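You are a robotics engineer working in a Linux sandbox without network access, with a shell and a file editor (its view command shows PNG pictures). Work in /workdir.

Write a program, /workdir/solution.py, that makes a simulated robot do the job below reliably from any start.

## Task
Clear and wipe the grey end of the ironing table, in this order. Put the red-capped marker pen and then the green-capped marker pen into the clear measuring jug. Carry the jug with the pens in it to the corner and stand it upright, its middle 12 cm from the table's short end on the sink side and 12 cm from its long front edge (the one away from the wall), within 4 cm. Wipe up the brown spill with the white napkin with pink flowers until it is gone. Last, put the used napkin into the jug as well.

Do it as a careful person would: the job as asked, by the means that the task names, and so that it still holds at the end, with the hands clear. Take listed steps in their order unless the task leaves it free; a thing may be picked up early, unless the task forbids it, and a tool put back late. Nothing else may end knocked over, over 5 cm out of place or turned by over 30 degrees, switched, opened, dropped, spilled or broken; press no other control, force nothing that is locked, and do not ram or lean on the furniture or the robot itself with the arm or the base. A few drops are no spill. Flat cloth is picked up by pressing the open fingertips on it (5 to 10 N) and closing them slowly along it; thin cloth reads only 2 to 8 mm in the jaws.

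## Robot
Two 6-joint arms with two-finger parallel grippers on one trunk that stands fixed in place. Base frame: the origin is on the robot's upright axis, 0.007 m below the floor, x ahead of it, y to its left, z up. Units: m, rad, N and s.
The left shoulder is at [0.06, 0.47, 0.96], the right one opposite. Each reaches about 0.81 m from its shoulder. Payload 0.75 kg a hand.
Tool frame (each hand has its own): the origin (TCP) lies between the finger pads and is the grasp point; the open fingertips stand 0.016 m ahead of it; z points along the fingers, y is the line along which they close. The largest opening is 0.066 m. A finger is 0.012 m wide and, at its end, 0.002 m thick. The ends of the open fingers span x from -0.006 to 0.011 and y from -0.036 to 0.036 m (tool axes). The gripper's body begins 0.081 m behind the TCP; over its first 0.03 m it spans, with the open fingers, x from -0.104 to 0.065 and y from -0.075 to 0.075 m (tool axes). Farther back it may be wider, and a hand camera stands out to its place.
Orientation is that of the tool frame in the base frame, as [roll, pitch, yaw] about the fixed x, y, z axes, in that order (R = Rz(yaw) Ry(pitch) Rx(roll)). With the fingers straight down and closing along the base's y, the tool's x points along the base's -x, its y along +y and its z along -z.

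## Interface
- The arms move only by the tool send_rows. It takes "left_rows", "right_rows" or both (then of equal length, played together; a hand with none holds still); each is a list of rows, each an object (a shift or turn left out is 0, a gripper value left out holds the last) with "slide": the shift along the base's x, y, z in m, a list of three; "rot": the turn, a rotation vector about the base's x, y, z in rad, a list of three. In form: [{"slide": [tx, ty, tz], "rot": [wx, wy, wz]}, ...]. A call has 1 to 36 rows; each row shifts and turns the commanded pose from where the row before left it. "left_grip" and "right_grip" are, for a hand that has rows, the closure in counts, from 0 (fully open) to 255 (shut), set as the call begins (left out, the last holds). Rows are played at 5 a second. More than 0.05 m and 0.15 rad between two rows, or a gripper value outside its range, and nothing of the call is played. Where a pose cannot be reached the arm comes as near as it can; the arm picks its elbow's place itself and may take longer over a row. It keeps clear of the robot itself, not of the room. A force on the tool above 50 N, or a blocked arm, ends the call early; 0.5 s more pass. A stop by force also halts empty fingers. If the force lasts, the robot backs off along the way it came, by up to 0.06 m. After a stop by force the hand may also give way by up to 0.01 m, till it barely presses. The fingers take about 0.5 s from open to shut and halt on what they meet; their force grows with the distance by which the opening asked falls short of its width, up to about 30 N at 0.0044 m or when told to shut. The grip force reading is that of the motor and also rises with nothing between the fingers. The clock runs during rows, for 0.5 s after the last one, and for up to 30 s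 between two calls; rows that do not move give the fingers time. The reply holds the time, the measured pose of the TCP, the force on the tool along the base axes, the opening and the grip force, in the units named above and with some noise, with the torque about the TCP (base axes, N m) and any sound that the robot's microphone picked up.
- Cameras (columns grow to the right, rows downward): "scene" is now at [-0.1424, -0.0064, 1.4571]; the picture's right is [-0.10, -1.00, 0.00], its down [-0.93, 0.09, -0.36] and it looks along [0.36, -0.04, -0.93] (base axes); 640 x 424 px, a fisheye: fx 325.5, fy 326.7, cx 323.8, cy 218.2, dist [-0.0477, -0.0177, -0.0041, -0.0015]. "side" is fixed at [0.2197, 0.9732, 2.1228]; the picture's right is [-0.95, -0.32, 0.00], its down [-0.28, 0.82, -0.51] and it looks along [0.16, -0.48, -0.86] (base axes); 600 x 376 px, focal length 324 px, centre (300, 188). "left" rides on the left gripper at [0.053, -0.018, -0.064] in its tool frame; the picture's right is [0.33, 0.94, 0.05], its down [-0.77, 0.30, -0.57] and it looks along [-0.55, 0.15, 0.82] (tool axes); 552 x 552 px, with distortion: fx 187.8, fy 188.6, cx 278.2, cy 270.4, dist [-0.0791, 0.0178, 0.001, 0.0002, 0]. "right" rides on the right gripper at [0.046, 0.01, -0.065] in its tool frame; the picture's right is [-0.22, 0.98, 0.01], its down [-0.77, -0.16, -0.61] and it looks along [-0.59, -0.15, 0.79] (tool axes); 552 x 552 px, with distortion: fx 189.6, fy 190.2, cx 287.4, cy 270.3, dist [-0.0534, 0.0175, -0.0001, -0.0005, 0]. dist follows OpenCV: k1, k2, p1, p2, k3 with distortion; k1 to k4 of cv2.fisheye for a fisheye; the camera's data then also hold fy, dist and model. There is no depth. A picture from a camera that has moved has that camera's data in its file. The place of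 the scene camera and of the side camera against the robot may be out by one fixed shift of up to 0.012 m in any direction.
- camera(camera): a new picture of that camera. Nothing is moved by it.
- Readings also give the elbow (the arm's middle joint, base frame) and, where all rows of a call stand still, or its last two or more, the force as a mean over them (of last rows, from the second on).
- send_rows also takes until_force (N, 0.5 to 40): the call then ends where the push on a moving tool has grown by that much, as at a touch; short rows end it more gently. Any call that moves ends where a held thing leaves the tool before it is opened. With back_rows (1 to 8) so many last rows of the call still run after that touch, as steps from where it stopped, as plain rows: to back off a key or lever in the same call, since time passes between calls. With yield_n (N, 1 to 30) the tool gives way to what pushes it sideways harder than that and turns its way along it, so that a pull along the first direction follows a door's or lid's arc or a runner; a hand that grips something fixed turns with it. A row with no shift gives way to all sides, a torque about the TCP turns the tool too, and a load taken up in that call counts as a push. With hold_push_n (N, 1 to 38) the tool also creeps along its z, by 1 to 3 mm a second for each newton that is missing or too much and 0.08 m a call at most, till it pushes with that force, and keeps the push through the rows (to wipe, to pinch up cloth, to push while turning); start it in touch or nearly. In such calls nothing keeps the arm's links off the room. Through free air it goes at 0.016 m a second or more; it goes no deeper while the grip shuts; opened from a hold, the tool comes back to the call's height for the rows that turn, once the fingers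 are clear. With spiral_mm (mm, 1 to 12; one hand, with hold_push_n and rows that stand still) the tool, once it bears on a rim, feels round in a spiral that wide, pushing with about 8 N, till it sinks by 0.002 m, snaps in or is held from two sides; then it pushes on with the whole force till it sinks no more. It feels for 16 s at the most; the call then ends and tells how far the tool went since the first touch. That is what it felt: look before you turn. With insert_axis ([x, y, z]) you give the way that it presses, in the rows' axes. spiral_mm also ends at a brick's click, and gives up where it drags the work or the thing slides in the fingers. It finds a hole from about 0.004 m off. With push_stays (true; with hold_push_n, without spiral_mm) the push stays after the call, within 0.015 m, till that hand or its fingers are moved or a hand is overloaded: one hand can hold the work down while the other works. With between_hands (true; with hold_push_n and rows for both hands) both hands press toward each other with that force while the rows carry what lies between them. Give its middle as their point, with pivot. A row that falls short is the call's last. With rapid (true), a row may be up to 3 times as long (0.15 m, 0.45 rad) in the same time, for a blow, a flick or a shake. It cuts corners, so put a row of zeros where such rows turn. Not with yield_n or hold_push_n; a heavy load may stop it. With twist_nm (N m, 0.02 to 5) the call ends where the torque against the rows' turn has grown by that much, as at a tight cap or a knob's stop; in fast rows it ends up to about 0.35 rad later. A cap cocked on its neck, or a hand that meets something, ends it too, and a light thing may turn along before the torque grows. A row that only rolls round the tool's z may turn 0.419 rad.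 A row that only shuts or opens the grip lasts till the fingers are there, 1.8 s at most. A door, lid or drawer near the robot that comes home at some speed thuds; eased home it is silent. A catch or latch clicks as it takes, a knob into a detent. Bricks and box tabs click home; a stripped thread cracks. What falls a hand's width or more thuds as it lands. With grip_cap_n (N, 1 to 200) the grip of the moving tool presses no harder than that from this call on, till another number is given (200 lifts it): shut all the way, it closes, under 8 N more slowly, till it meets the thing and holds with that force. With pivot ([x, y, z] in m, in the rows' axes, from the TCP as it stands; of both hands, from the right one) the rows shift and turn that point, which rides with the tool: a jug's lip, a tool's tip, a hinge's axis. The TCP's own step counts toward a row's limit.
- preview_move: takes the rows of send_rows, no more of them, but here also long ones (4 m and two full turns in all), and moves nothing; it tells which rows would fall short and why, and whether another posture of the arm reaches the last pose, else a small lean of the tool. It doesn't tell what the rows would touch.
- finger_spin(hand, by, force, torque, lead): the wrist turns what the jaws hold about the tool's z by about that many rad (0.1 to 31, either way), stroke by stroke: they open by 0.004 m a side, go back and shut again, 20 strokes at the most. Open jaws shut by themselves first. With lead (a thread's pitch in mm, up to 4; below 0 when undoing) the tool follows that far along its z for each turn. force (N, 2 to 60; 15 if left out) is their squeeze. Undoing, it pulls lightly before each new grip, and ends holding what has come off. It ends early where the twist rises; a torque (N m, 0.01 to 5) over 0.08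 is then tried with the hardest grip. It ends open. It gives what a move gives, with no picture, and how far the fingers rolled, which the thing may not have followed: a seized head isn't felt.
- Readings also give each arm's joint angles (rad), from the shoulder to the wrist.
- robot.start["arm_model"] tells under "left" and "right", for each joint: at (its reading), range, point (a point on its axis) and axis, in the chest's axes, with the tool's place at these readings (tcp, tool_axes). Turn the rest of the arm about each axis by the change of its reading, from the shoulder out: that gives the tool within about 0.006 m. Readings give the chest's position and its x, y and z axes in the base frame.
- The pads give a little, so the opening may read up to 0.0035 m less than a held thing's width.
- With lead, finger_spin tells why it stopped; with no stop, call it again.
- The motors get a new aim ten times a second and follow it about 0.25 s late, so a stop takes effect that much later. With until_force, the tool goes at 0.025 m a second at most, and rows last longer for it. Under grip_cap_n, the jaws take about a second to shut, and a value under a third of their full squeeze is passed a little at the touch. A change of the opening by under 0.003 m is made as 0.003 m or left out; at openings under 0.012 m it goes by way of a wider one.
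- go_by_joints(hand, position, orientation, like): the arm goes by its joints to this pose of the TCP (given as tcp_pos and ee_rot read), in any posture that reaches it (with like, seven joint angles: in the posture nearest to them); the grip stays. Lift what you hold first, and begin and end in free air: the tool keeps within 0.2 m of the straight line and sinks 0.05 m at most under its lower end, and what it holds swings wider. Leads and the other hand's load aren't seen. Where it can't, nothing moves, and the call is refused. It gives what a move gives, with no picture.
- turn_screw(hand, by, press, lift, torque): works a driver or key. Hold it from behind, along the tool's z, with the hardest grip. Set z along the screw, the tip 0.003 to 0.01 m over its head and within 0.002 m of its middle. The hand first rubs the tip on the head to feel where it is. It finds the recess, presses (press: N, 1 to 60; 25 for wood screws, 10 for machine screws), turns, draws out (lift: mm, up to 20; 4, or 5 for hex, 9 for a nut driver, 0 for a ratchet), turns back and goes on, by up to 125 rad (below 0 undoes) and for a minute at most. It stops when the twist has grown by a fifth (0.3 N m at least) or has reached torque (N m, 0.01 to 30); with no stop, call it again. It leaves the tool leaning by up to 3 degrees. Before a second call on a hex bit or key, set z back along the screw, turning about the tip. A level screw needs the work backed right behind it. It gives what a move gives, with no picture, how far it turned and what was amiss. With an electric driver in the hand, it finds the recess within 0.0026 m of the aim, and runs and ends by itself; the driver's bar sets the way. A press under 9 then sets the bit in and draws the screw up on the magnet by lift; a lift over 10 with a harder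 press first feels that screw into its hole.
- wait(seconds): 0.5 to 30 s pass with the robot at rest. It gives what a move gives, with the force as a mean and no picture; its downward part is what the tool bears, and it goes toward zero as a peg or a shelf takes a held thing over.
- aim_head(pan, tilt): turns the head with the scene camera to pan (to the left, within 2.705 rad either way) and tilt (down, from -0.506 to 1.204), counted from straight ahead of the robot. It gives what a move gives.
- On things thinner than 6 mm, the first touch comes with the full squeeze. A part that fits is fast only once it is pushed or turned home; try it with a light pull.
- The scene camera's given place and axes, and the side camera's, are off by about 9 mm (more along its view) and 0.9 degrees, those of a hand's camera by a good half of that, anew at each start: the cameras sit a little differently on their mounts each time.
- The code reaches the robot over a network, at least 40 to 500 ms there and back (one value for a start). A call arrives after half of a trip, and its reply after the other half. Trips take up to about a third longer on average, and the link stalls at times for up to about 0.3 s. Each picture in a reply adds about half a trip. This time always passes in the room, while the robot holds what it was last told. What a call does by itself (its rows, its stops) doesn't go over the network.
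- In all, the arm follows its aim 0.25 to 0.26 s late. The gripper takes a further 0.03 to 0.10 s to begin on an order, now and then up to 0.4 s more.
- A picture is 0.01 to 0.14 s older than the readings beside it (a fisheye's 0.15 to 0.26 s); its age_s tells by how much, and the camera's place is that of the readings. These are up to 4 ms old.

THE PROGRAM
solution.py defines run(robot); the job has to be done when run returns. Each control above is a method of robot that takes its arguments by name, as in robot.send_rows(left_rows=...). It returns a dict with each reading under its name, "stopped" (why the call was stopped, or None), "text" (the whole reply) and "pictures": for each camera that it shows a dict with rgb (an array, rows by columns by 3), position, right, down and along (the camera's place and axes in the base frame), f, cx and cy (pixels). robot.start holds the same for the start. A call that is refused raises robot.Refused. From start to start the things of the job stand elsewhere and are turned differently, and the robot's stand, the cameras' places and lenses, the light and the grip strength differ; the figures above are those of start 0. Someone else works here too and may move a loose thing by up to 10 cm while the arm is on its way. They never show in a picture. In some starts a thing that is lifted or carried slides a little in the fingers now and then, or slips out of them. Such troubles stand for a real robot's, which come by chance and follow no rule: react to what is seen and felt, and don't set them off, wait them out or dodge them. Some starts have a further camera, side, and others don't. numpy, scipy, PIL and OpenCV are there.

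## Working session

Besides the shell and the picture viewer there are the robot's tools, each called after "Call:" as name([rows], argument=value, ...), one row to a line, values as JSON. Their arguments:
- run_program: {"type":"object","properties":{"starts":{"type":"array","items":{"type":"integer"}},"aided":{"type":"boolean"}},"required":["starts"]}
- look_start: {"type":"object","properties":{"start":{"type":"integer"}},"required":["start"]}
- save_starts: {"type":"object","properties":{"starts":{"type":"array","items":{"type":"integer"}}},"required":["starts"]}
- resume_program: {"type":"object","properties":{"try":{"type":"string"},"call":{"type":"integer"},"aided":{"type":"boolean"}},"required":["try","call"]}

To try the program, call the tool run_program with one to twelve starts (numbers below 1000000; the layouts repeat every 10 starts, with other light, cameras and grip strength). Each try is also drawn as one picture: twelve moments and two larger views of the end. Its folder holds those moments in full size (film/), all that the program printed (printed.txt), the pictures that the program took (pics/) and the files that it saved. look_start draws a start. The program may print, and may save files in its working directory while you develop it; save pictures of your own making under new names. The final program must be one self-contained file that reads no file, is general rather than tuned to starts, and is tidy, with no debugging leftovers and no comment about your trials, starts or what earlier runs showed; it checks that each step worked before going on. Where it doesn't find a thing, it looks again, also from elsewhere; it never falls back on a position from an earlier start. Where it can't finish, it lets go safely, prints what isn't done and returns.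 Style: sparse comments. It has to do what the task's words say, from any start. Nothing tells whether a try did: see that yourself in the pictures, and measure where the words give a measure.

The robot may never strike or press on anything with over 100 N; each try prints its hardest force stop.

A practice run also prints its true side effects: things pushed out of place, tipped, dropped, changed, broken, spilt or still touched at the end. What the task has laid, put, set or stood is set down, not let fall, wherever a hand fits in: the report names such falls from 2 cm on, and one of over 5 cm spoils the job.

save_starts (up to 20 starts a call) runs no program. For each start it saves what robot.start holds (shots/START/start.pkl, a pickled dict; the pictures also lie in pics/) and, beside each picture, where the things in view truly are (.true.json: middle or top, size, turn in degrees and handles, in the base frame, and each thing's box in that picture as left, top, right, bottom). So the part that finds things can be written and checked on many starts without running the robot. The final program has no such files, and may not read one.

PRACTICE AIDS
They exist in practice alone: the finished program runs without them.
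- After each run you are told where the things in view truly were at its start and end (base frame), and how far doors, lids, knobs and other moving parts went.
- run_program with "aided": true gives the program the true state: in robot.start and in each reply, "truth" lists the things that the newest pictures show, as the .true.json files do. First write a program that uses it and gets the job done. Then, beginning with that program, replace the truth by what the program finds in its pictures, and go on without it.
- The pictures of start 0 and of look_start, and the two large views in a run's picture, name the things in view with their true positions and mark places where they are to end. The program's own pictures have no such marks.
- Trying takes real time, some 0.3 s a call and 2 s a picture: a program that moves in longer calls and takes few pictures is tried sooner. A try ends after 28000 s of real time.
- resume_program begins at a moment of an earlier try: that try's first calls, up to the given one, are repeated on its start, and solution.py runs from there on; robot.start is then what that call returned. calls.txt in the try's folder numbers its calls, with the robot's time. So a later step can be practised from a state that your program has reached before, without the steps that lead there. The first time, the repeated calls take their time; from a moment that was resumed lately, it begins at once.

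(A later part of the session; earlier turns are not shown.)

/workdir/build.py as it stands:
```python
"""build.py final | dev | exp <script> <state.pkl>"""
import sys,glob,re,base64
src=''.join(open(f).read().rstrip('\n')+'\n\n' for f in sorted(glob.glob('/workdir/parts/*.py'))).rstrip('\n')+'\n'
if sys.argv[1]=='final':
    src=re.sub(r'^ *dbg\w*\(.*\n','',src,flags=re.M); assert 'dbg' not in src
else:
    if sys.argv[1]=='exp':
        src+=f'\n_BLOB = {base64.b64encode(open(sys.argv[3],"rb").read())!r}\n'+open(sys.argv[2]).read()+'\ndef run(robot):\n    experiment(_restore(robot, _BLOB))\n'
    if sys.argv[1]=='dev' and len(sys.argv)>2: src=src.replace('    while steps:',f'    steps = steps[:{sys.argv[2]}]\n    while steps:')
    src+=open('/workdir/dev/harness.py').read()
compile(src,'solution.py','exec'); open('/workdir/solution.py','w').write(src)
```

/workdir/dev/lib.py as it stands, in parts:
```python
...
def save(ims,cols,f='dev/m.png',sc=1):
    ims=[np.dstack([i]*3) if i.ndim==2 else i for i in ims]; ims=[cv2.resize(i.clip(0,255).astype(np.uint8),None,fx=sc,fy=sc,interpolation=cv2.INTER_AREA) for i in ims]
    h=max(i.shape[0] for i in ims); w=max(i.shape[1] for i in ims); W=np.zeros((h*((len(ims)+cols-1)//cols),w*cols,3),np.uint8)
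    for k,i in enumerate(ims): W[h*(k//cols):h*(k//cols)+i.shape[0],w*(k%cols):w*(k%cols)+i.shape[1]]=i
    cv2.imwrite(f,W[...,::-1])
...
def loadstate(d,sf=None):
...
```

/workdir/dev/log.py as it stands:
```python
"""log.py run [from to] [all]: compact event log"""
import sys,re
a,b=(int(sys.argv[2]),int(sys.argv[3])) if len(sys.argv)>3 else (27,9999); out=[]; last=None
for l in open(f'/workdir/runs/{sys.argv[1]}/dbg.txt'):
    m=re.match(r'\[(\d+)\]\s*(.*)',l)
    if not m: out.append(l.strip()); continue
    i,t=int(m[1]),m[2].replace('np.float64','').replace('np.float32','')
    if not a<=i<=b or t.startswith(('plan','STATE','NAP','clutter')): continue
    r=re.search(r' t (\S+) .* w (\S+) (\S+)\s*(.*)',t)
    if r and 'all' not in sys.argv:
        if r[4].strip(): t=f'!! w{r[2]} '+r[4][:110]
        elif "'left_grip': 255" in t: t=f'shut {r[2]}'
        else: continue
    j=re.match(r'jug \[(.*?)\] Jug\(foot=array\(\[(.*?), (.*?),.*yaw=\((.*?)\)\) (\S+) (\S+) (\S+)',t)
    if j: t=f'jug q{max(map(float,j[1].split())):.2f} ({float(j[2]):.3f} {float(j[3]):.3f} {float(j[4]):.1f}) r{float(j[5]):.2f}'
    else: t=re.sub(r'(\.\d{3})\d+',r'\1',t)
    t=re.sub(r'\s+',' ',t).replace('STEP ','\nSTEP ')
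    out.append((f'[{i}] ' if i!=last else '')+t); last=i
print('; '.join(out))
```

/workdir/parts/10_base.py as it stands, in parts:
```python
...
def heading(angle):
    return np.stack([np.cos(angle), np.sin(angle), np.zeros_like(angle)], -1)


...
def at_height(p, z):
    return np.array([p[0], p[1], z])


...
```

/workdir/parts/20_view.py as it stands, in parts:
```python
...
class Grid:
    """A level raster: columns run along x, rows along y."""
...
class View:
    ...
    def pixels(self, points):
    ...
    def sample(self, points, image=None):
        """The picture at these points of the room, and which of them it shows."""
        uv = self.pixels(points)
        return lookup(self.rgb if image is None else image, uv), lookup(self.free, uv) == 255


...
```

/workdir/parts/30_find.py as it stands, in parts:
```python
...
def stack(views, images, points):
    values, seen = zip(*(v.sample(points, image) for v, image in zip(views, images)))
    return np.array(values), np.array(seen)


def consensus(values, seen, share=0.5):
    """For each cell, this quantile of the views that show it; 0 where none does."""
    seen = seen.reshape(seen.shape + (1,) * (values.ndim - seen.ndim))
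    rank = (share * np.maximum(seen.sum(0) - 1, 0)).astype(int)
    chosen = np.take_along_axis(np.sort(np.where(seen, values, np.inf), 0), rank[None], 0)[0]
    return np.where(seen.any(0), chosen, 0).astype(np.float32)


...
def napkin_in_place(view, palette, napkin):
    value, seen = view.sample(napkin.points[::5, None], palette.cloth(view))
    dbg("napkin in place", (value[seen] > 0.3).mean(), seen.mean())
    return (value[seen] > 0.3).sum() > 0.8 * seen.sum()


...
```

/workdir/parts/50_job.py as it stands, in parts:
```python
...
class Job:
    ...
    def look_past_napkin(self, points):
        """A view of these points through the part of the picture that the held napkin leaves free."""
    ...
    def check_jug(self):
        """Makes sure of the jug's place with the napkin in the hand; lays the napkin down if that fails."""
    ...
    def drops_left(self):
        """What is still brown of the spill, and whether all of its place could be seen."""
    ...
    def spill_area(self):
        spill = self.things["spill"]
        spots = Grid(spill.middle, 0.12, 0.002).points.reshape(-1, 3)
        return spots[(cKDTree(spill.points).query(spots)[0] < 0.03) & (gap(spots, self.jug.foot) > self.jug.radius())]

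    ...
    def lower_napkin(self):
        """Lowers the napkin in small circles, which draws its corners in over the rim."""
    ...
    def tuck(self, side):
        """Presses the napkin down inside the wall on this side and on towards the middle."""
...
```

```bash
cd /workdir && cat > dev/e4.py <<'E'
def experiment(job):
    job.arm.shut = True; job.arm.width = .002; job.hang = .19
    job.look_past_napkin(job.spill_area()); job.drops_left(); job.lower_napkin(); job.tuck(heading(1.)); job.arm.shut = True; job.check_jug()
E
python build.py exp dev/e4.py runs/012_start2/state243.pkl && OMP_NUM_THREADS=1 python dev/mock.py /workdir/runs/012_start2 245 2>&1 | tail -5; grep -v ' t ' /tmp/mock/dbg.txt | grep -v plan | cut -c1-100 | head -20; python build.py dev
```

```text
mock ok
[2]    peek 0.9821 0.24 0.0 0.068
[5]    peek 0.9014 0.19 1.2 0.0841
[7] drops 0 hidden 0.9816
[8]    peek 1.0 0.09 0.0 0.1371
[10] drops 0 hidden 0.9356
[11]    peek 0.9959 0.14 0.6 0.1179
[13] drops 0 hidden 0.9349
[13]    stuffing 0.043 0.03 0.0 0.0
[22]    stuffing 0.043 0.03 0.15 -0.8
[22]    stuffing 0.043 0.03 0.0 0.0
[40]    peek 0.8944 0.04 -0.6 0.0906
[42] jug [0.2783 0.1418 0.6631 0.1515] Jug(foot=array([0.4277, 0.6973, 0.8095]), height=np.float64(0
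[42] jug moved 0.0123
```

Call:
run_program(starts=[0,1,2,3,4,5,6,7,8,9], aided=true)

```text
start 0: the program ran to its end; ended at 358 s after 195 calls; force stops 0; side effects: none; picture: runs/013_start0/film.png
truly, at the start (base frame, m): marker pen middle [0.552, 0.609, 0.763], turned 153.0 degrees; measuring jug middle [0.417, 0.865, 0.821], turned -51.0 degrees; marker pen middle [0.605, 0.69, 0.763], turned 152.0 degrees; grey table corner top [0.457, 0.706, 0.755], turned -51.0 degrees; flowered napkin middle [0.754, 0.829, 0.755], its own corners [[0.557, 0.841, 0.755], [0.727, 0.646, 0.756], [0.932, 0.814, 0.755], [0.762, 1.009, 0.755]], 100% lying open; lint roller middle [0.61, -0.519, 0.857], turned -31.0 degrees; grimy old sponge middle [0.634, -0.671, 0.847]; small brass cash box key middle [0.414, -0.825, 0.861], turned -51.0 degrees; cash box lock middle [0.43, -0.84, 0.86], turned to -0.0 degrees (shut 0.0, open 90.0)
truly, at the end (base frame, m): marker pen middle [0.502, 0.61, 0.807], turned 124.0 degrees; measuring jug middle [0.519, 0.601, 0.821], turned -46.0 degrees; marker pen middle [0.517, 0.614, 0.81], turned -44.0 degrees; grey table corner top [0.457, 0.706, 0.755], turned -51.0 degrees; flowered napkin middle [0.514, 0.625, 0.828], its own corners [[0.483, 0.652, 0.856], [0.5, 0.588, 0.813], [0.553, 0.588, 0.844], [0.521, 0.649, 0.771]], 12% lying open; lint roller middle [0.61, -0.519, 0.857], turned -31.0 degrees; grimy old sponge middle [0.634, -0.671, 0.847]; folded teal batik headscarf middle [0.624, 1.065, 0.866], its own corners [[0.471, 1.072, 0.866], [0.475, 1.068, 0.868], [0.478, 1.07, 0.87], [0.481, 1.076, 0.87]], 27% lying open; small brass cash box key middle [0.414, -0.825, 0.861], turned -51.0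 degrees; folded brown cloth middle [0.617, 1.07, 0.859], its own corners [[0.45, 1.074, 0.86], [0.456, 1.071, 0.861], [0.459, 1.073, 0.863], [0.461, 1.08, 0.864]], 27% lying open; folded blue jersey middle [0.584, 1.078, 0.837]; cash box lock middle [0.43, -0.84, 0.86], turned to -0.0 degrees (shut 0.0, open 90.0); folded white shirt middle [0.587, 1.085, 0.799]; folded beige trousers middle [0.59, 1.072, 0.768]
truly, parts that move: cash box lock turns from 0 (shut) to 90 (open) degrees: -0 at the start, -0 to -0 on the way, -0 at the end; left brass key turns from -60 (shut) to 60 (open) degrees: -60 at the start, -60 to -60 on the way, -60 at the end; right brass key turns from -60 (shut) to 60 (open) degrees: -60 at the start, -60 to -60 on the way, -60 at the end

start 1: the program ran to its end; ended at 431 s after 215 calls; force stops 0; side effects: none; picture: runs/013_start1/film.png
truly, at the start (base frame, m): marker pen middle [0.442, 0.667, 0.755], turned 142.0 degrees; measuring jug middle [0.235, 0.878, 0.818], turned -52.0 degrees; marker pen middle [0.446, 0.752, 0.755], turned -11.0 degrees; grey table corner top [0.291, 0.736, 0.746], turned -40.0 degrees; flowered napkin middle [0.557, 0.918, 0.747], its own corners [[0.36, 0.889, 0.747], [0.568, 0.732, 0.747], [0.735, 0.94, 0.747], [0.527, 1.096, 0.747]], 100% lying open; lint roller middle [0.694, -0.434, 0.848], turned -20.0 degrees; grimy old sponge middle [0.749, -0.579, 0.838]
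truly, at the end (base frame, m): marker pen middle [0.365, 0.672, 0.805], turned -158.0 degrees; measuring jug middle [0.373, 0.648, 0.818], turned -57.0 degrees; marker pen middle [0.349, 0.658, 0.807], turned 116.0 degrees; grey table corner top [0.291, 0.736, 0.746], turned -40.0 degrees; flowered napkin middle [0.359, 0.65, 0.806], its own corners [[0.32, 0.673, 0.756], [0.353, 0.616, 0.75], [0.349, 0.663, 0.771], [0.41, 0.675, 0.851]], 13% lying open; lint roller middle [0.694, -0.434, 0.848], turned -20.0 degrees; folded teal batik headscarf middle [0.38, 1.122, 0.857], its own corners [[0.228, 1.097, 0.858], [0.233, 1.095, 0.86], [0.236, 1.097, 0.861], [0.237, 1.104, 0.862]], 27% lying open; folded brown cloth middle [0.372, 1.126, 0.851], its own corners [[0.208, 1.096, 0.851], [0.214, 1.093, 0.853], [0.217, 1.096, 0.855], [0.218, 1.103, 0.856]], 27% lying open; folded blue jersey middle [0.338, 1.127, 0.828]; grimy old sponge middle [0.749, -0.579, 0.838]; folded white shirt middle [0.34, 1.135, 0.79]; folded beige trousers middle [0.345, 1.123, 0.759]
truly, parts that move: right brass key turns from -60 (shut) to 60 (open) degrees: -60 at the start, -60 to -60 on the way, -60 at the end; left brass key turns from -60 (shut) to 60 (open) degrees: -60 at the start, -60 to -60 on the way, -60 at the end

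start 2: the program ran to its end; ended at 408 s after 224 calls; force stops 0; side effects: none; picture: runs/013_start2/film.png
truly, at the start (base frame, m): marker pen middle [0.509, 0.711, 0.825], turned 164.0 degrees; measuring jug middle [0.288, 1.013, 0.897], turned -152.0 degrees; marker pen middle [0.562, 0.805, 0.825], turned 146.0 degrees; grey table corner top [0.376, 0.834, 0.815], turned -49.0 degrees; flowered napkin middle [0.694, 0.985, 0.816], its own corners [[0.477, 0.987, 0.816], [0.675, 0.783, 0.816], [0.89, 0.978, 0.816], [0.693, 1.182, 0.816]], 100% lying open; lint roller middle [0.61, -0.497, 0.928], turned -29.0 degrees; small brass cash box key middle [0.404, -0.832, 0.937], turned -49.0 degrees
truly, at the end (base frame, m): marker pen middle [0.419, 0.715, 0.884], turned -100.0 degrees; measuring jug middle [0.421, 0.706, 0.897], turned -144.0 degrees; marker pen middle [0.447, 0.714, 0.878], turned 48.0 degrees; grey table corner top [0.376, 0.834, 0.815], turned -49.0 degrees; flowered napkin middle [0.435, 0.719, 0.909], its own corners [[0.412, 0.747, 0.866], [0.428, 0.76, 0.846], [0.471, 0.741, 0.933], [0.426, 0.752, 0.877]], 14% lying open; lint roller middle [0.61, -0.497, 0.928], turned -29.0 degrees; folded teal batik headscarf middle [0.539, 1.235, 0.936], its own corners [[0.371, 1.234, 0.937], [0.376, 1.23, 0.939], [0.379, 1.233, 0.941], [0.382, 1.239, 0.942]], 27% lying open; folded brown cloth middle [0.531, 1.241, 0.929], its own corners [[0.348, 1.236, 0.93], [0.355, 1.232, 0.932], [0.358, 1.235, 0.934], [0.361, 1.242, 0.935]], 26% lying open; small brass cash box key middle [0.404, -0.832, 0.937], turned -49.0 degrees; folded blue jersey middle [0.494, 1.248, 0.905]
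truly, parts that move: left brass key turns from -60 (shut) to 60 (open) degrees: -60 at the start, -60 to -60 on the way, -60 at the end; right brass key turns from -60 (shut) to 60 (open) degrees: -60 at the start, -60 to -60 on the way, -60 at the end

start 3: the program ran to its end; ended at 383 s after 235 calls; force stops 0; side effects: none; picture: runs/013_start3/film.png
truly, at the start (base frame, m): marker pen middle [0.5, 0.582, 0.837], turned 99.0 degrees; measuring jug middle [0.274, 0.881, 0.908], turned -171.0 degrees; marker pen middle [0.525, 0.664, 0.837], turned -49.0 degrees; grey table corner top [0.347, 0.719, 0.827], turned -50.0 degrees; flowered napkin middle [0.672, 0.864, 0.828], its own corners [[0.453, 0.872, 0.828], [0.648, 0.661, 0.828], [0.869, 0.853, 0.828], [0.675, 1.064, 0.828]], 100% lying open; lint roller middle [0.554, -0.629, 0.941], turned -30.0 degrees
truly, at the end (base frame, m): marker pen middle [0.407, 0.609, 0.891], turned -155.0 degrees; measuring jug middle [0.394, 0.582, 0.908], turned -142.0 degrees; marker pen middle [0.4, 0.586, 0.894], turned -26.0 degrees; grey table corner top [0.347, 0.719, 0.827], turned -50.0 degrees; flowered napkin middle [0.648, 0.866, 0.841], its own corners [[0.611, 0.782, 0.828], [0.63, 0.861, 0.833], [0.709, 0.862, 0.829], [0.614, 0.878, 0.828]], 20% lying open; lint roller middle [0.554, -0.629, 0.941], turned -30.0 degrees
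truly, parts that move: left brass key turns from -60 (shut) to 60 (open) degrees: -60 at the start, -60 to -60 on the way, -60 at the end; right brass key turns from -60 (shut) to 60 (open) degrees: -60 at the start, -60 to -60 on the way, -60 at the end
Stopped: the napkin was not found. Not done: putting the napkin into the jug; confirming the jug's place and the clean table.

start 4: the program ran to its end; ended at 457 s after 291 calls; force stops 0; side effects: none; picture: runs/013_start4/film.png
truly, at the start (base frame, m): marker pen middle [0.454, 0.637, 0.772], turned -37.0 degrees; measuring jug middle [0.259, 0.897, 0.834], turned -44.0 degrees; marker pen middle [0.516, 0.707, 0.772], turned 127.0 degrees; grey table corner top [0.321, 0.743, 0.764], turned -44.0 degrees; flowered napkin middle [0.603, 0.905, 0.764], its own corners [[0.403, 0.892, 0.764], [0.6, 0.718, 0.765], [0.785, 0.914, 0.764], [0.587, 1.088, 0.764]], 100% lying open
truly, at the end (base frame, m): marker pen middle [0.408, 0.648, 0.826], turned -87.0 degrees; measuring jug middle [0.395, 0.641, 0.834], turned -43.0 degrees; marker pen middle [0.384, 0.659, 0.818], turned 142.0 degrees; grey table corner top [0.321, 0.743, 0.764], turned -44.0 degrees; flowered napkin middle [0.383, 0.648, 0.842], its own corners [[0.389, 0.695, 0.77], [0.362, 0.574, 0.883], [0.437, 0.653, 0.876], [0.417, 0.665, 0.821]], 16% lying open; folded teal batik headscarf middle [0.441, 1.126, 0.876], its own corners [[0.286, 1.112, 0.877], [0.291, 1.109, 0.879], [0.294, 1.111, 0.88], [0.296, 1.118, 0.881]], 27% lying open; folded brown cloth middle [0.433, 1.13, 0.87], its own corners [[0.265, 1.112, 0.87], [0.271, 1.109, 0.872], [0.274, 1.112, 0.874], [0.276, 1.119, 0.875]], 27% lying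 open; folded blue jersey middle [0.399, 1.134, 0.847]; folded white shirt middle [0.401, 1.141, 0.809]; folded beige trousers middle [0.406, 1.129, 0.777]
truly, parts that move: left brass key turns from -60 (shut) to 60 (open) degrees: -60 at the start, -60 to -60 on the way, -60 at the end; right brass key turns from -60 (shut) to 60 (open) degrees: -60 at the start, -60 to -60 on the way, -60 at the end

start 5: the program ran to its end; ended at 396 s after 212 calls; force stops 0; side effects: none; picture: runs/013_start5/film.png
truly, at the start (base frame, m): marker pen middle [0.485, 0.73, 0.762], turned -42.0 degrees; measuring jug middle [0.308, 0.941, 0.825], turned -42.0 degrees; marker pen middle [0.53, 0.806, 0.762], turned -158.0 degrees; grey table corner top [0.373, 0.792, 0.753], turned -42.0 degrees; flowered napkin middle [0.646, 0.963, 0.754], its own corners [[0.449, 0.942, 0.754], [0.65, 0.777, 0.754], [0.825, 0.977, 0.754], [0.624, 1.142, 0.754]], 100% lying open
truly, at the end (base frame, m): marker pen middle [0.455, 0.727, 0.821], turned 37.0 degrees; measuring jug middle [0.457, 0.699, 0.825], turned -40.0 degrees; marker pen middle [0.437, 0.708, 0.81], turned 130.0 degrees; grey table corner top [0.373, 0.792, 0.753], turned -42.0 degrees; flowered napkin middle [0.449, 0.696, 0.807], its own corners [[0.457, 0.664, 0.758], [0.459, 0.665, 0.761], [0.479, 0.746, 0.819], [0.408, 0.742, 0.787]], 12% lying open; folded teal batik headscarf middle [0.478, 1.174, 0.865], its own corners [[0.326, 1.155, 0.865], [0.331, 1.152, 0.867], [0.334, 1.155, 0.869], [0.336, 1.161, 0.869]], 27% lying open; folded brown cloth middle [0.471, 1.178, 0.858], its own corners [[0.305, 1.155, 0.859], [0.312, 1.152, 0.86], [0.314, 1.155, 0.862], [0.316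, 1.162, 0.863]], 27% lying open; folded blue jersey middle [0.437, 1.181, 0.836]; folded white shirt middle [0.439, 1.188, 0.798]; folded beige trousers middle [0.444, 1.176, 0.767]
truly, parts that move: right brass key turns from -60 (shut) to 60 (open) degrees: -60 at the start, -60 to -60 on the way, -60 at the end; left brass key turns from -60 (shut) to 60 (open) degrees: -60 at the start, -60 to -60 on the way, -60 at the end

start 6: the program ran to its end; ended at 381 s after 226 calls; force stops 0; side effects: none; picture: runs/013_start6/film.png
truly, at the start (base frame, m): marker pen middle [0.558, 0.724, 0.746], turned -15.0 degrees; measuring jug middle [0.319, 0.93, 0.804], turned -142.0 degrees; marker pen middle [0.579, 0.787, 0.746], turned -39.0 degrees; grey table corner top [0.419, 0.783, 0.738], turned -39.0 degrees; flowered napkin middle [0.676, 0.964, 0.738], its own corners [[0.485, 0.933, 0.738], [0.69, 0.783, 0.739], [0.849, 0.988, 0.738], [0.645, 1.137, 0.738]], 100% lying open; small brass cash box key middle [0.7, -0.681, 0.845], turned -39.0 degrees
truly, at the end (base frame, m): marker pen middle [0.483, 0.721, 0.799], turned -88.0 degrees; measuring jug middle [0.483, 0.698, 0.804], turned -143.0 degrees; marker pen middle [0.486, 0.699, 0.792], turned -30.0 degrees; grey table corner top [0.419, 0.783, 0.738], turned -39.0 degrees; flowered napkin middle [0.501, 0.704, 0.808], its own corners [[0.459, 0.702, 0.77], [0.473, 0.673, 0.761], [0.509, 0.751, 0.847], [0.473, 0.713, 0.744]], 13% lying open; folded teal batik headscarf middle [0.501, 1.161, 0.846], its own corners [[0.354, 1.134, 0.847], [0.359, 1.132, 0.849], [0.361, 1.134, 0.85], [0.363, 1.14, 0.851]], 27% lying open; folded brown cloth middle [0.493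, 1.164, 0.84], its own corners [[0.334, 1.132, 0.841], [0.34, 1.13, 0.842], [0.342, 1.133, 0.844], [0.343, 1.14, 0.845]], 27% lying open; folded blue jersey middle [0.46, 1.165, 0.818]; small brass cash box key middle [0.7, -0.681, 0.845], turned -39.0 degrees; right brass key middle [0.211, 1.049, 0.739], turned to -60.0 degrees (shut -60.0, open 60.0); folded white shirt middle [0.462, 1.172, 0.781]; folded beige trousers middle [0.467, 1.16, 0.751]; left brass key middle [0.183, 1.06, 0.739], turned to -60.0 degrees (shut -60.0, open 60.0)
truly, parts that move: right brass key turns from -60 (shut) to 60 (open) degrees: -60 at the start, -60 to -60 on the way, -60 at the end; left brass key turns from -60 (shut) to 60 (open) degrees: -60 at the start, -60 to -60 on the way, -60 at the end

start 7: the program ran to its end; ended at 417 s after 219 calls; force stops 0; side effects: none; picture: runs/013_start7/film.png
truly, at the start (base frame, m): marker pen middle [0.477, 0.626, 0.739], turned -45.0 degrees; measuring jug middle [0.258, 0.898, 0.804], turned 133.0 degrees; marker pen middle [0.5, 0.732, 0.739], turned 157.0 degrees; grey table corner top [0.352, 0.73, 0.73], turned -43.0 degrees; flowered napkin middle [0.623, 0.89, 0.731], its own corners [[0.43, 0.875, 0.731], [0.622, 0.709, 0.731], [0.798, 0.9, 0.731], [0.606, 1.066, 0.731]], 100% lying open; lint roller middle [0.668, -0.436, 0.831], turned -23.0 degrees; grimy old sponge middle [0.712, -0.581, 0.821]; cash box lid middle [0.584, -0.822, 0.881], turned to -0.0 degrees (shut 0.0, open 105.0)
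truly, at the end (base frame, m): marker pen middle [0.402, 0.659, 0.8], turned 137.0 degrees; measuring jug middle [0.407, 0.64, 0.804], turned -152.0 degrees; marker pen middle [0.427, 0.647, 0.789], turned 56.0 degrees; grey table corner top [0.352, 0.73, 0.73], turned -43.0 degrees; flowered napkin middle [0.422, 0.635, 0.805], its own corners [[0.432, 0.605, 0.735], [0.412, 0.6, 0.739], [0.428, 0.695, 0.773], [0.431, 0.639, 0.78]], 13% lying open; lint roller middle [0.668, -0.436, 0.831], turned -23.0 degrees; folded teal batik headscarf middle [0.464, 1.101, 0.839], its own corners [[0.315, 1.087, 0.84], [0.32, 1.084, 0.841], [0.323, 1.086, 0.843], [0.324, 1.092, 0.844]], 27% lying open; folded brown cloth middle [0.457, 1.105, 0.833], its own corners [[0.295, 1.087, 0.833], [0.301, 1.084, 0.835], [0.304, 1.086, 0.837], [0.305, 1.093, 0.838]], 27% lying open; grimy old sponge middle [0.712, -0.581, 0.821]; folded blue jersey middle [0.424, 1.109, 0.811]; folded white shirt middle [0.426, 1.116, 0.774]; cash box lid middle [0.584, -0.822, 0.881], turned to -0.0 degrees (shut 0.0, open 105.0); folded beige trousers middle [0.431, 1.104, 0.743]; left brass key middle [0.182, 1.061, 0.732], turned to -60.0 degrees (shut -60.0, open 60.0)
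truly, parts that move: cash box lid turns from 0 (shut) to 105 (open) degrees: -0 at the start, -0 to -0 on the way, -0 at the end; left brass key turns from -60 (shut) to 60 (open) degrees: -60 at the start, -60 to -60 on the way, -60 at the end; right brass key turns from -60 (shut) to 60 (open) degrees: -60 at the start, -60 to -60 on the way, -60 at the end

start 8: the program ran to its end; ended at 375 s after 190 calls; force stops 0; side effects: none; picture: runs/013_start8/film.png
truly, at the start (base frame, m): marker pen middle [0.485, 0.602, 0.743], turned -58.0 degrees; measuring jug middle [0.288, 0.862, 0.803], turned -81.0 degrees; marker pen middle [0.531, 0.671, 0.743], turned -22.0 degrees; grey table corner top [0.353, 0.699, 0.734], turned -49.0 degrees; flowered napkin middle [0.641, 0.836, 0.735], its own corners [[0.445, 0.838, 0.735], [0.624, 0.653, 0.735], [0.818, 0.83, 0.735], [0.639, 1.014, 0.735]], 100% lying open; lint roller middle [0.567, -0.503, 0.834], turned -29.0 degrees; grimy old sponge middle [0.598, -0.653, 0.826]; small brass cash box key middle [0.382, -0.81, 0.843], turned -49.0 degrees; cash box lock middle [0.399, -0.825, 0.842], turned to -0.0 degrees (shut 0.0, open 90.0); sponge middle [0.689, -0.699, 0.826]; cash box lid middle [0.447, -0.884, 0.886], turned to -0.0 degrees (shut 0.0, open 105.0)
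truly, at the end (base frame, m): marker pen middle [0.416, 0.606, 0.791], turned -130.0 degrees; measuring jug middle [0.415, 0.599, 0.803], turned -75.0 degrees; marker pen middle [0.399, 0.619, 0.789], turned -88.0 degrees; grey table corner top [0.353, 0.699, 0.734], turned -49.0 degrees; flowered napkin middle [0.411, 0.614, 0.815], its own corners [[0.415, 0.615, 0.77], [0.423, 0.576, 0.821], [0.394, 0.598, 0.805], [0.405, 0.626, 0.739]], 13% lying open; lint roller middle [0.567, -0.503, 0.834], turned -29.0 degrees; grimy old sponge middle [0.598, -0.653, 0.826]; small brass cash box key middle [0.382, -0.81, 0.843], turned -49.0 degrees; folded teal batik headscarf middle [0.5, 1.062, 0.844], its own corners [[0.348, 1.061, 0.845], [0.353, 1.058, 0.846], [0.356, 1.06, 0.848], [0.358, 1.066, 0.849]], 27% lying open; folded brown cloth middle [0.492, 1.067, 0.838], its own corners [[0.328, 1.063, 0.838], [0.334, 1.059, 0.84], [0.336, 1.062, 0.842], [0.339, 1.069, 0.843]], 27% lying open; folded blue jersey middle [0.46, 1.073, 0.816]; cash box lock middle [0.399, -0.825, 0.842], turned to -0.0 degrees (shut 0.0, open 90.0); sponge middle [0.689, -0.699, 0.826]; folded white shirt middle [0.463, 1.081, 0.778]; folded beige trousers middle [0.466, 1.068, 0.748]; left brass key middle [0.226, 1.046, 0.736], turned to -60.0 degrees (shut -60.0, open 60.0)
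truly, parts that move: cash box lock turns from 0 (shut) to 90 (open) degrees: -0 at the start, -0 to -0 on the way, -0 at the end; cash box lid turns from 0 (shut) to 105 (open) degrees: -0 at the start, -0 to -0 on the way, -0 at the end; left brass key turns from -60 (shut) to 60 (open) degrees: -60 at the start, -60 to -60 on the way, -60 at the end; right brass key turns from -60 (shut) to 60 (open) degrees: -60 at the start, -60 to -60 on the way, -60 at the end

start 9: the program ran to its end; ended at 342 s after 209 calls; force stops 0; side effects: none; picture: runs/013_start9/film.png
truly, at the start (base frame, m): marker pen middle [0.394, 0.719, 0.837], turned 164.0 degrees; measuring jug middle [0.205, 0.953, 0.907], turned -44.0 degrees; marker pen middle [0.466, 0.788, 0.837], turned -61.0 degrees; grey table corner top [0.274, 0.785, 0.828], turned -44.0 degrees; flowered napkin middle [0.582, 0.966, 0.828], its own corners [[0.362, 0.95, 0.828], [0.581, 0.76, 0.829], [0.781, 0.977, 0.828], [0.563, 1.166, 0.828]], 100% lying open; lint roller middle [0.631, -0.541, 0.939], turned -24.0 degrees
truly, at the end (base frame, m): marker pen middle [0.356, 0.682, 0.892], turned 147.0 degrees; measuring jug middle [0.363, 0.652, 0.907], turned -49.0 degrees; marker pen middle [0.362, 0.661, 0.892], turned 52.0 degrees; grey table corner top [0.274, 0.785, 0.828], turned -44.0 degrees; flowered napkin middle [0.338, 0.65, 0.915], its own corners [[0.302, 0.689, 0.89], [0.311, 0.68, 0.908], [0.365, 0.707, 0.913], [0.397, 0.705, 0.977]], 14% lying open; folded teal batik headscarf middle [0.403, 1.206, 0.95], its own corners [[0.233, 1.19, 0.951], [0.238, 1.187, 0.953], [0.242, 1.189, 0.955], [0.244, 1.196, 0.956]], 27% lying open; folded brown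 cloth middle [0.394, 1.211, 0.943], its own corners [[0.21, 1.19, 0.944], [0.217, 1.187, 0.946], [0.22, 1.189, 0.948], [0.222, 1.197, 0.949]], 26% lying open; folded blue jersey middle [0.357, 1.215, 0.918]; lint roller middle [0.631, -0.541, 0.939], turned -24.0 degrees
truly, parts that move: right brass key turns from -60 (shut) to 60 (open) degrees: -60 at the start, -60 to -60 on the way, -60 at the end; left brass key turns from -60 (shut) to 60 (open) degrees: -60 at the start, -60 to -60 on the way, -60 at the end
```

```bash
cd /workdir; for s in 0 1 2 3 4 5 6 7 8 9; do echo "== $s"; python dev/log.py 013_start$s | sed -n '/STEP wiping/,$p' | sed -E 's/STEP [a-z ]+;//; s/stuffing [^;]*;//g; s/napkin in place/nip/g; s/cloth //g; s/\[[0-9]+\] (peek|touch|nip)/\1/g; s/STEP confirming[^;]*;//' | tr '\n' '|'; echo; done
```

```text
== 0
 [136] pinch 0.022 0.706 0.0 0.7 0.001; nip 0.866 0.982; touch -3.490 5.998; [150] shut 0.002; peek 0.864 0.09 0.0 0.165; [155] jug q0.63 (0.528 0.601 5.5) r0.64; jug moved 0.000; strokes -1.2 0.6 1.6 0.023 52 52 0.019; touch 3.162 9.162; peek 0.991 0.14 0.0 0.174; [170] drops 0 hidden 0.001; | peek 0.994 0.14 0.0 0.142; [173] jug q0.69 (0.528 0.600 5.5) r0.73; jug moved 0.000;  [188] jug q0.63 (0.528 0.601 5.4) r0.70; folds 0.477 []; | [192] jug q0.68 (0.528 0.601 5.5) r0.76; [194] drops 0 hidden 0.0|
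== 1
 [153] pinch 0.007 0.668 0.0 0.5 0.001; nip 0.955 0.535; touch -3.055 8.000; [166] shut 0.007; peek 0.824 0.14 1.2 0.124; [171] jug q0.44 (0.370 0.656 5.3) r0.38; jug moved 0.000; strokes -1.2 0.6 1.6 0.023 52 52 0.021; touch 3.045 13.045; peek 0.968 0.09 1.2 0.235; [187] drops 0 hidden 0.182; peek 0.944 0.09 0.0 0.216; [190] drops 0 hidden 0.0; | peek 1.0 0.14 1.2 0.189; [193] jug q0.65 (0.369 0.657 5.2) r0.67; jug moved 0.000;  [208] jug q0.74 (0.370 0.657 5.3) r0.82; folds 0.474 []; | [212] jug q0.66 (0.370 0.657 5.3) r0.74; [214] drops 0 hidden 0.0|
== 2
 [151] pinch 0.124 0.703 0.0 0.7 0.001; nip 0.962 0.720; touch -2.321 8.959; slide 1.0 0.4 0.0; [167] pinch 0.017 0.688 0.0 0.6 0.001; nip 0.945 0.652; touch -2.090 6.723; [178] !! w0.013 stopped in row 1 (left hand): the held thing left the tool; the commanded pose is now the measured one ['stopp; [179] shut 0.002; peek 0.767 0.19 1.2 0.084; [184] jug q0.51 (0.433 0.706 3.8) r0.57; jug moved 0.001; strokes -1.2 0.6 -0.4 0.018 52 52 0.018; touch 12.736 14.736; peek 0.896 0.19 0.0 0.084; [196] drops 0 hidden 0.124; peek 1.0 0.19 -0.6 0.052; [199] drops 0 hidden 0.0; | peek 0.568 0.09 0.0 0.070; [202] jug q0.41 (0.433 0.706 4.8) r0.46; jug moved 0.001;  [217] jug q0.77 (0.432 0.707 3.8) r0.85; folds 0.678 []; | [221] jug q0.74 (0.432 0.707 3.7) r0.82; [223] drops 0 hidden 0.0|
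== 3
 [127] pinch 0.031 0.702 0.0 0.7 0.001; nip 0.964 0.712; touch -2.294 8.477; [141] shut 0.007; peek 0.741 0.19 1.2 0.148; [146] jug q0.41 (0.412 0.600 3.8) r0.45; jug moved 0.004; strokes -1.2 0.6 0.0 0.013 52 52 0.017; touch 0.866 6.866; peek 0.966 0.19 1.2 0.132; [159] drops 0 hidden 0.425; peek 0.982 0.14 0.0 0.163; [162] drops 0 hidden 0.191; peek 0.966 0.14 -0.6 0.140; [165] drops 0 hidden 0.028; | peek 0.933 0.14 1.2 0.136; [168] jug q0.34 (0.412 0.602 3.8) r0.38; peek 0.304 0.04 0.0 0.080; [171] jug q0.33 (0.412 0.602 3.8) r0.36; peek 0.707 0.14 -0.6 0.051; [174] jug q0.34 (0.410 0.603 3.8) r0.38; touch 4.031 6.031; [191] jug q0.65 (0.412 0.604 3.8) r0.72; [197] jug q0.69 (0.411 0.604 3.8) r0.77; folds 0.0 []|
== 4
 [145] pinch 0.001 0.681 0.0 0.6 0.001; nip 0.944 0.614; touch -3.956 8.028; [158] shut 0.001; peek 0.938 0.19 1.2 0.104; [163] jug q0.45 (0.372 0.652 4.4) r0.37; jug moved 0.000; strokes -1.2 0.6 -0.4 0.032 57 57 0.018; touch -1.611 12.388; peek 0.991 0.14 1.2 0.196; [178] drops 0 hidden 0.207; peek 0.980 0.19 0.0 0.169; [181] drops 0 hidden 0.0; | peek 0.938 0.19 1.2 0.104; [184] jug q0.49 (0.372 0.651 5.2) r0.55; jug moved 0.001;  [199] jug q0.50 (0.372 0.652 5.5) r0.56; folds 0.803 [38 39 40 41 42 43 44 45 46 47 48 49 50 51 53 54 56 59 60];   [220] jug q0.48 (0.372 0.652 5.5) r0.53; folds 0.765 [44 45 46 47 48 49 50 51 52 53 54 55 57 58];   [241] jug q0.60 (0.372 0.652 5.5) r0.66; folds 0.764 [44 45 46 47 48 49 50 52 53 54 57];   [262] jug q0.60 (0.372 0.652 5.5) r0.67; folds 0.754 [45 46 47 48 49 50 51 52 53 55 56 57];   [284] jug q0.62 (0.372 0.652 5.5) r0.69; folds 0.778 [45 46 47 48 49 50 51 52 53 54 55 56]; | [288] jug q0.59 (0.372 0.652 5.5) r0.65; [290] drops 0 hidden 0.0|
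== 5
 [134] pinch 0.067 0.695 0.0 0.6 0.001; nip 0.913 0.858; touch -3.820 7.470; slide 1.0 0.2 0.0; [151] pinch 0.005 0.691 0.0 0.6 0.001; nip 0.873 0.730; touch -3.538 7.132; [165] shut 0.001; peek 0.432 0.14 -1.2 0.206; [170] jug q0.40 (0.452 0.695 2.2) r0.36; jug moved 0.001; strokes -1.2 0.6 -0.4 0.017 62 62 0.015; touch -3.387 6.613; peek 0.983 0.09 0.6 0.199; [184] drops 0 hidden 0.167; peek 1.0 0.14 0.0 0.181; [187] drops 0 hidden 0.0; | peek 0.986 0.14 0.6 0.206; [190] jug q0.64 (0.453 0.693 5.6) r0.70; jug moved 0.000;  [205] jug q0.69 (0.455 0.698 5.6) r0.76; folds 0.353 []; | [209] jug q0.72 (0.455 0.698 5.6) r0.80; [211] drops 0 hidden 0.0|
== 6
 [129] pinch 0.088 0.689 0.0 0.6 0.001; nip 0.934 0.815; touch -1.744 6.901; slide 0.4 0.1 0.4; [146] pinch 0.046 0.691 0.0 0.6 0.001; nip 0.927 0.823; touch -2.215 6.975; slide 1.0 0.1 0.4; [162] pinch 0.033 0.702 0.0 0.7 0.001; nip 0.909 0.871; touch -2.384 6.018; [176] shut 0.004; peek 0.467 0.14 0.6 0.071; [181] jug q0.50 (0.494 0.698 3.8) r0.55; jug moved 0.001; strokes -0.8 0.6 -0.4 0.019 69 69 0.020; touch -2.430 7.569; peek 0.819 0.14 0.0 0.155; [195] drops 0 hidden 0.231; peek 0.994 0.09 0.6 0.191; [198] drops 0 hidden 0.106; peek 1.0 0.14 0.6 0.161; [201] drops 0 hidden 0.0; | peek 0.994 0.14 0.6 0.166; [204] jug q0.62 (0.494 0.698 3.8) r0.69; jug moved 0.001;  [219] jug q0.60 (0.493 0.699 3.8) r0.66; folds 0.593 []; | [223] jug q0.56 (0.493 0.700 3.8) r0.62; [225] drops 0 hidden 0.0|
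== 7
 [157] pinch 0.007 0.689 0.0 0.7 0.001; nip 0.940 0.699; touch -2.190 8.574; [170] shut 0.001; peek 0.564 0.14 -1.2 0.059; [175] jug q0.60 (0.420 0.641 0.4) r0.66; jug moved 0.000; strokes -1.2 0.6 1.6 0.033 69 69 0.017; touch 0.601 14.601; peek 0.957 0.24 0.0 0.048; [191] drops 0 hidden 0.114; peek 0.997 0.14 -1.2 0.063; [194] drops 0 hidden 0.007; | peek 0.908 0.19 1.2 0.168; [197] jug q0.46 (0.418 0.640 3.6) r0.51; jug moved 0.001;  [212] jug q0.75 (0.419 0.641 3.6) r0.83; folds 0.535 []; | [216] jug q0.72 (0.419 0.641 3.6) r0.80; [218] drops 0 hidden 0.0|
== 8
 [130] pinch 0.002 0.679 0.0 0.6 0.001; nip 0.979 0.591; touch -3.926 9.232; [145] shut 0.002; peek 0.793 0.14 1.2 0.15; [150] jug q0.53 (0.412 0.621 5.0) r0.49; jug moved 0.001; strokes -1.2 0.6 1.6 0.037 57 57 0.023; touch 0.894 6.894; peek 1.0 0.19 1.2 0.177; [165] drops 0 hidden 0.000; | peek 0.961 0.14 -1.2 0.068; [168] jug q0.51 (0.411 0.621 5.0) r0.57; jug moved 0.001;  [183] jug q0.67 (0.412 0.622 5.0) r0.74; folds 0.659 []; | [187] jug q0.66 (0.412 0.622 5.0) r0.74; [189] drops 0 hidden 0.0|
== 9
 [127] pinch 0.021 0.703 0.0 0.7 0.001; nip 0.929 0.564; touch -3.246 8.055; [141] shut 0.012; peek 0.687 0.14 1.2 0.157; [146] jug q0.35 (0.353 0.660 2.4) r0.37; peek 0.504 0.14 0.6 0.179; [149] jug q0.61 (0.364 0.658 5.4) r0.68; jug moved 0.001; strokes -1.2 0.6 -0.4 0.009 52 52 0.017; touch -0.183 5.816; peek 1.0 0.19 0.6 0.147; [162] drops 0 hidden 0.0; | peek 0.935 0.14 1.2 0.201; [165] jug q0.59 (0.364 0.658 5.4) r0.66; jug moved 0.001;  [180] jug q0.70 (0.364 0.659 5.4) r0.78; folds 0.743 [ 9 10 11];   [202] jug q0.77 (0.364 0.659 5.4) r0.85; folds 0.683 []; | [206] jug q0.77 (0.364 0.659 5.4) r0.85; [208] drops 0 hidden 0.0|
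```

```bash
cd /workdir && cat > dev/t12.py <<'E'
exec(open('/workdir/dev/lib.py').read())
ims=[]
J=loadstate('013_start3'); ks=[k for k in J.V if k>197]; print(ks); ims+=[J.V[k].rgb for k in [168,174]+ks[:3]]
J=loadstate('013_start4'); print(sorted(J.S)); c=J.S[sorted(J.S)[-1]].pixels(J.things['jug'].top).astype(int)
ims+=[cv2.resize(J.S[k].rgb[c[1]-60:c[1]+60,c[0]-60:c[0]+60],(552,552),interpolation=cv2.INTER_CUBIC) for k in sorted(J.S)[-9:-6]]+[J.V[k].rgb for k in (197,282)]
save(ims,5,sc=.55)
E
OMP_NUM_THREADS=1 python dev/t12.py; python dev/log.py 013_start4 184 290
```

```text
[202, 204, 206, 208, 210, 212, 214, 216, 218, 220, 222, 224, 226, 228, 230, 232, 234]
[2, 174, 193, 207, 214, 228, 235, 249, 256, 271, 278]
[184] jug q0.49 (0.372 0.651 5.2) r0.55; jug moved 0.001; stuffing 0.043 0.03 0.0 0.0; [199] jug q0.50 (0.372 0.652 5.5) r0.56; folds 0.803 [38 39 40 41 42 43 44 45 46 47 48 49 50 51 53 54 56 59 60]; stuffing 0.015 0.02 0.0 0.0; stuffing 0.043 0.03 0.0 0.0; [220] jug q0.48 (0.372 0.652 5.5) r0.53; folds 0.765 [44 45 46 47 48 49 50 51 52 53 54 55 57 58]; stuffing 0.015 0.02 0.0 -0.4; stuffing 0.043 0.03 0.0 0.0; [241] jug q0.60 (0.372 0.652 5.5) r0.66; folds 0.764 [44 45 46 47 48 49 50 52 53 54 57]; stuffing 0.015 0.02 0.0 0.0; stuffing 0.043 0.03 0.0 0.0; [262] jug q0.60 (0.372 0.652 5.5) r0.67; folds 0.754 [45 46 47 48 49 50 51 52 53 55 56 57]; stuffing 0.022 0.02 0.0 -0.8; stuffing 0.043 0.03 0.0 0.0; [284] jug q0.62 (0.372 0.652 5.5) r0.69; folds 0.778 [45 46 47 48 49 50 51 52 53 54 55 56]; 
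STEP confirming the jug's place and the clean table; [288] jug q0.59 (0.372 0.652 5.5) r0.65; [290] drops 0 hidden 0.0
```

View /workdir/dev/m.png

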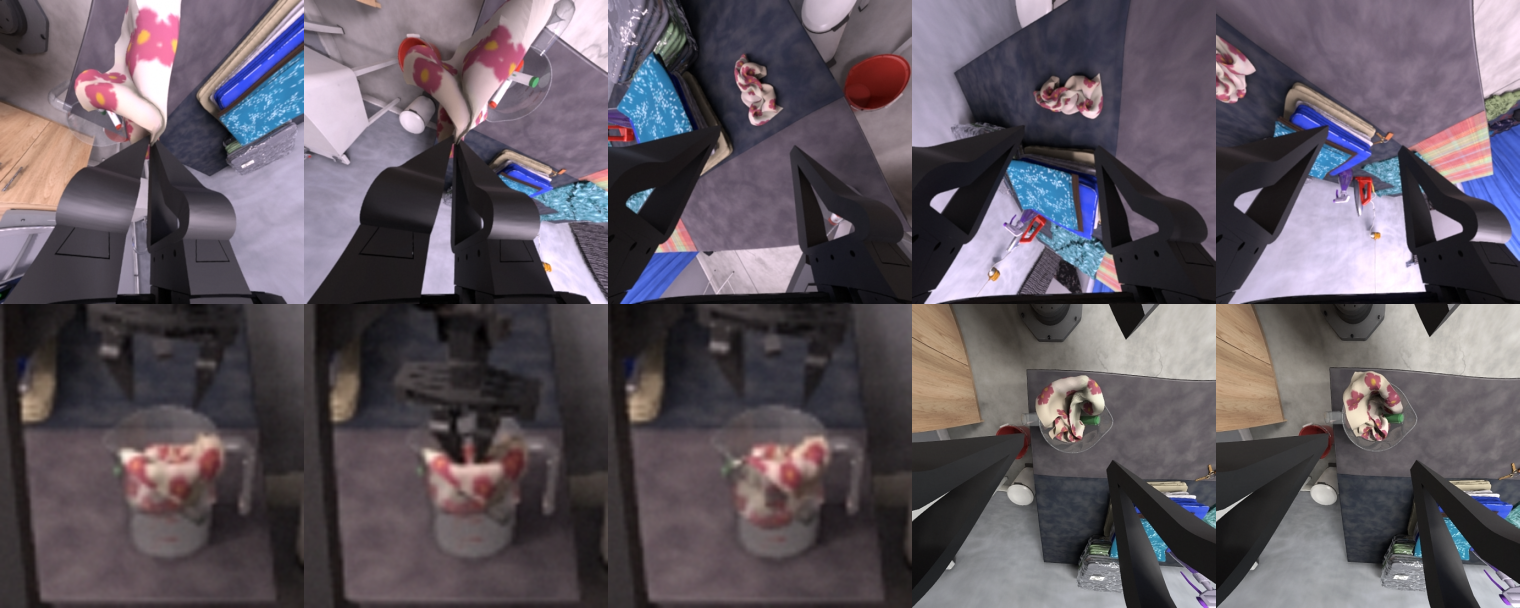

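```bash
cd /workdir && cat > dev/t12.py <<'E'
exec(open('/workdir/dev/lib.py').read())
ims=[]
J=loadstate('013_start3'); P=J.palette
for ks in [(202,204),(206,208,210,212,214)]:
    views=[J.V[k] for k in ks]
  
    for lift in (.003,.025):
        grid=Grid(at_height(J.things['napkin'].middle,J.table.corner[2]+lift),.2,.003)
        white, seen = stack(views, [P.white(v) for v in views], grid.points)
        pink, _ = stack(views, [P.pink(v) for v in views], grid.points)
        cloth = consensus(white + pink, seen).clip(0, 1)
        pk = np.minimum(cloth, (pink * seen).sum(0) / np.maximum(seen.sum(0), 1))
        ims+=[views[0].sample(grid.points)[0],np.dstack([cloth,cloth-pk,cloth-pk])*255]
save(ims,4,sc=2)
E
OMP_NUM_THREADS=1 python dev/t12.py
```

```text
(no output)
```

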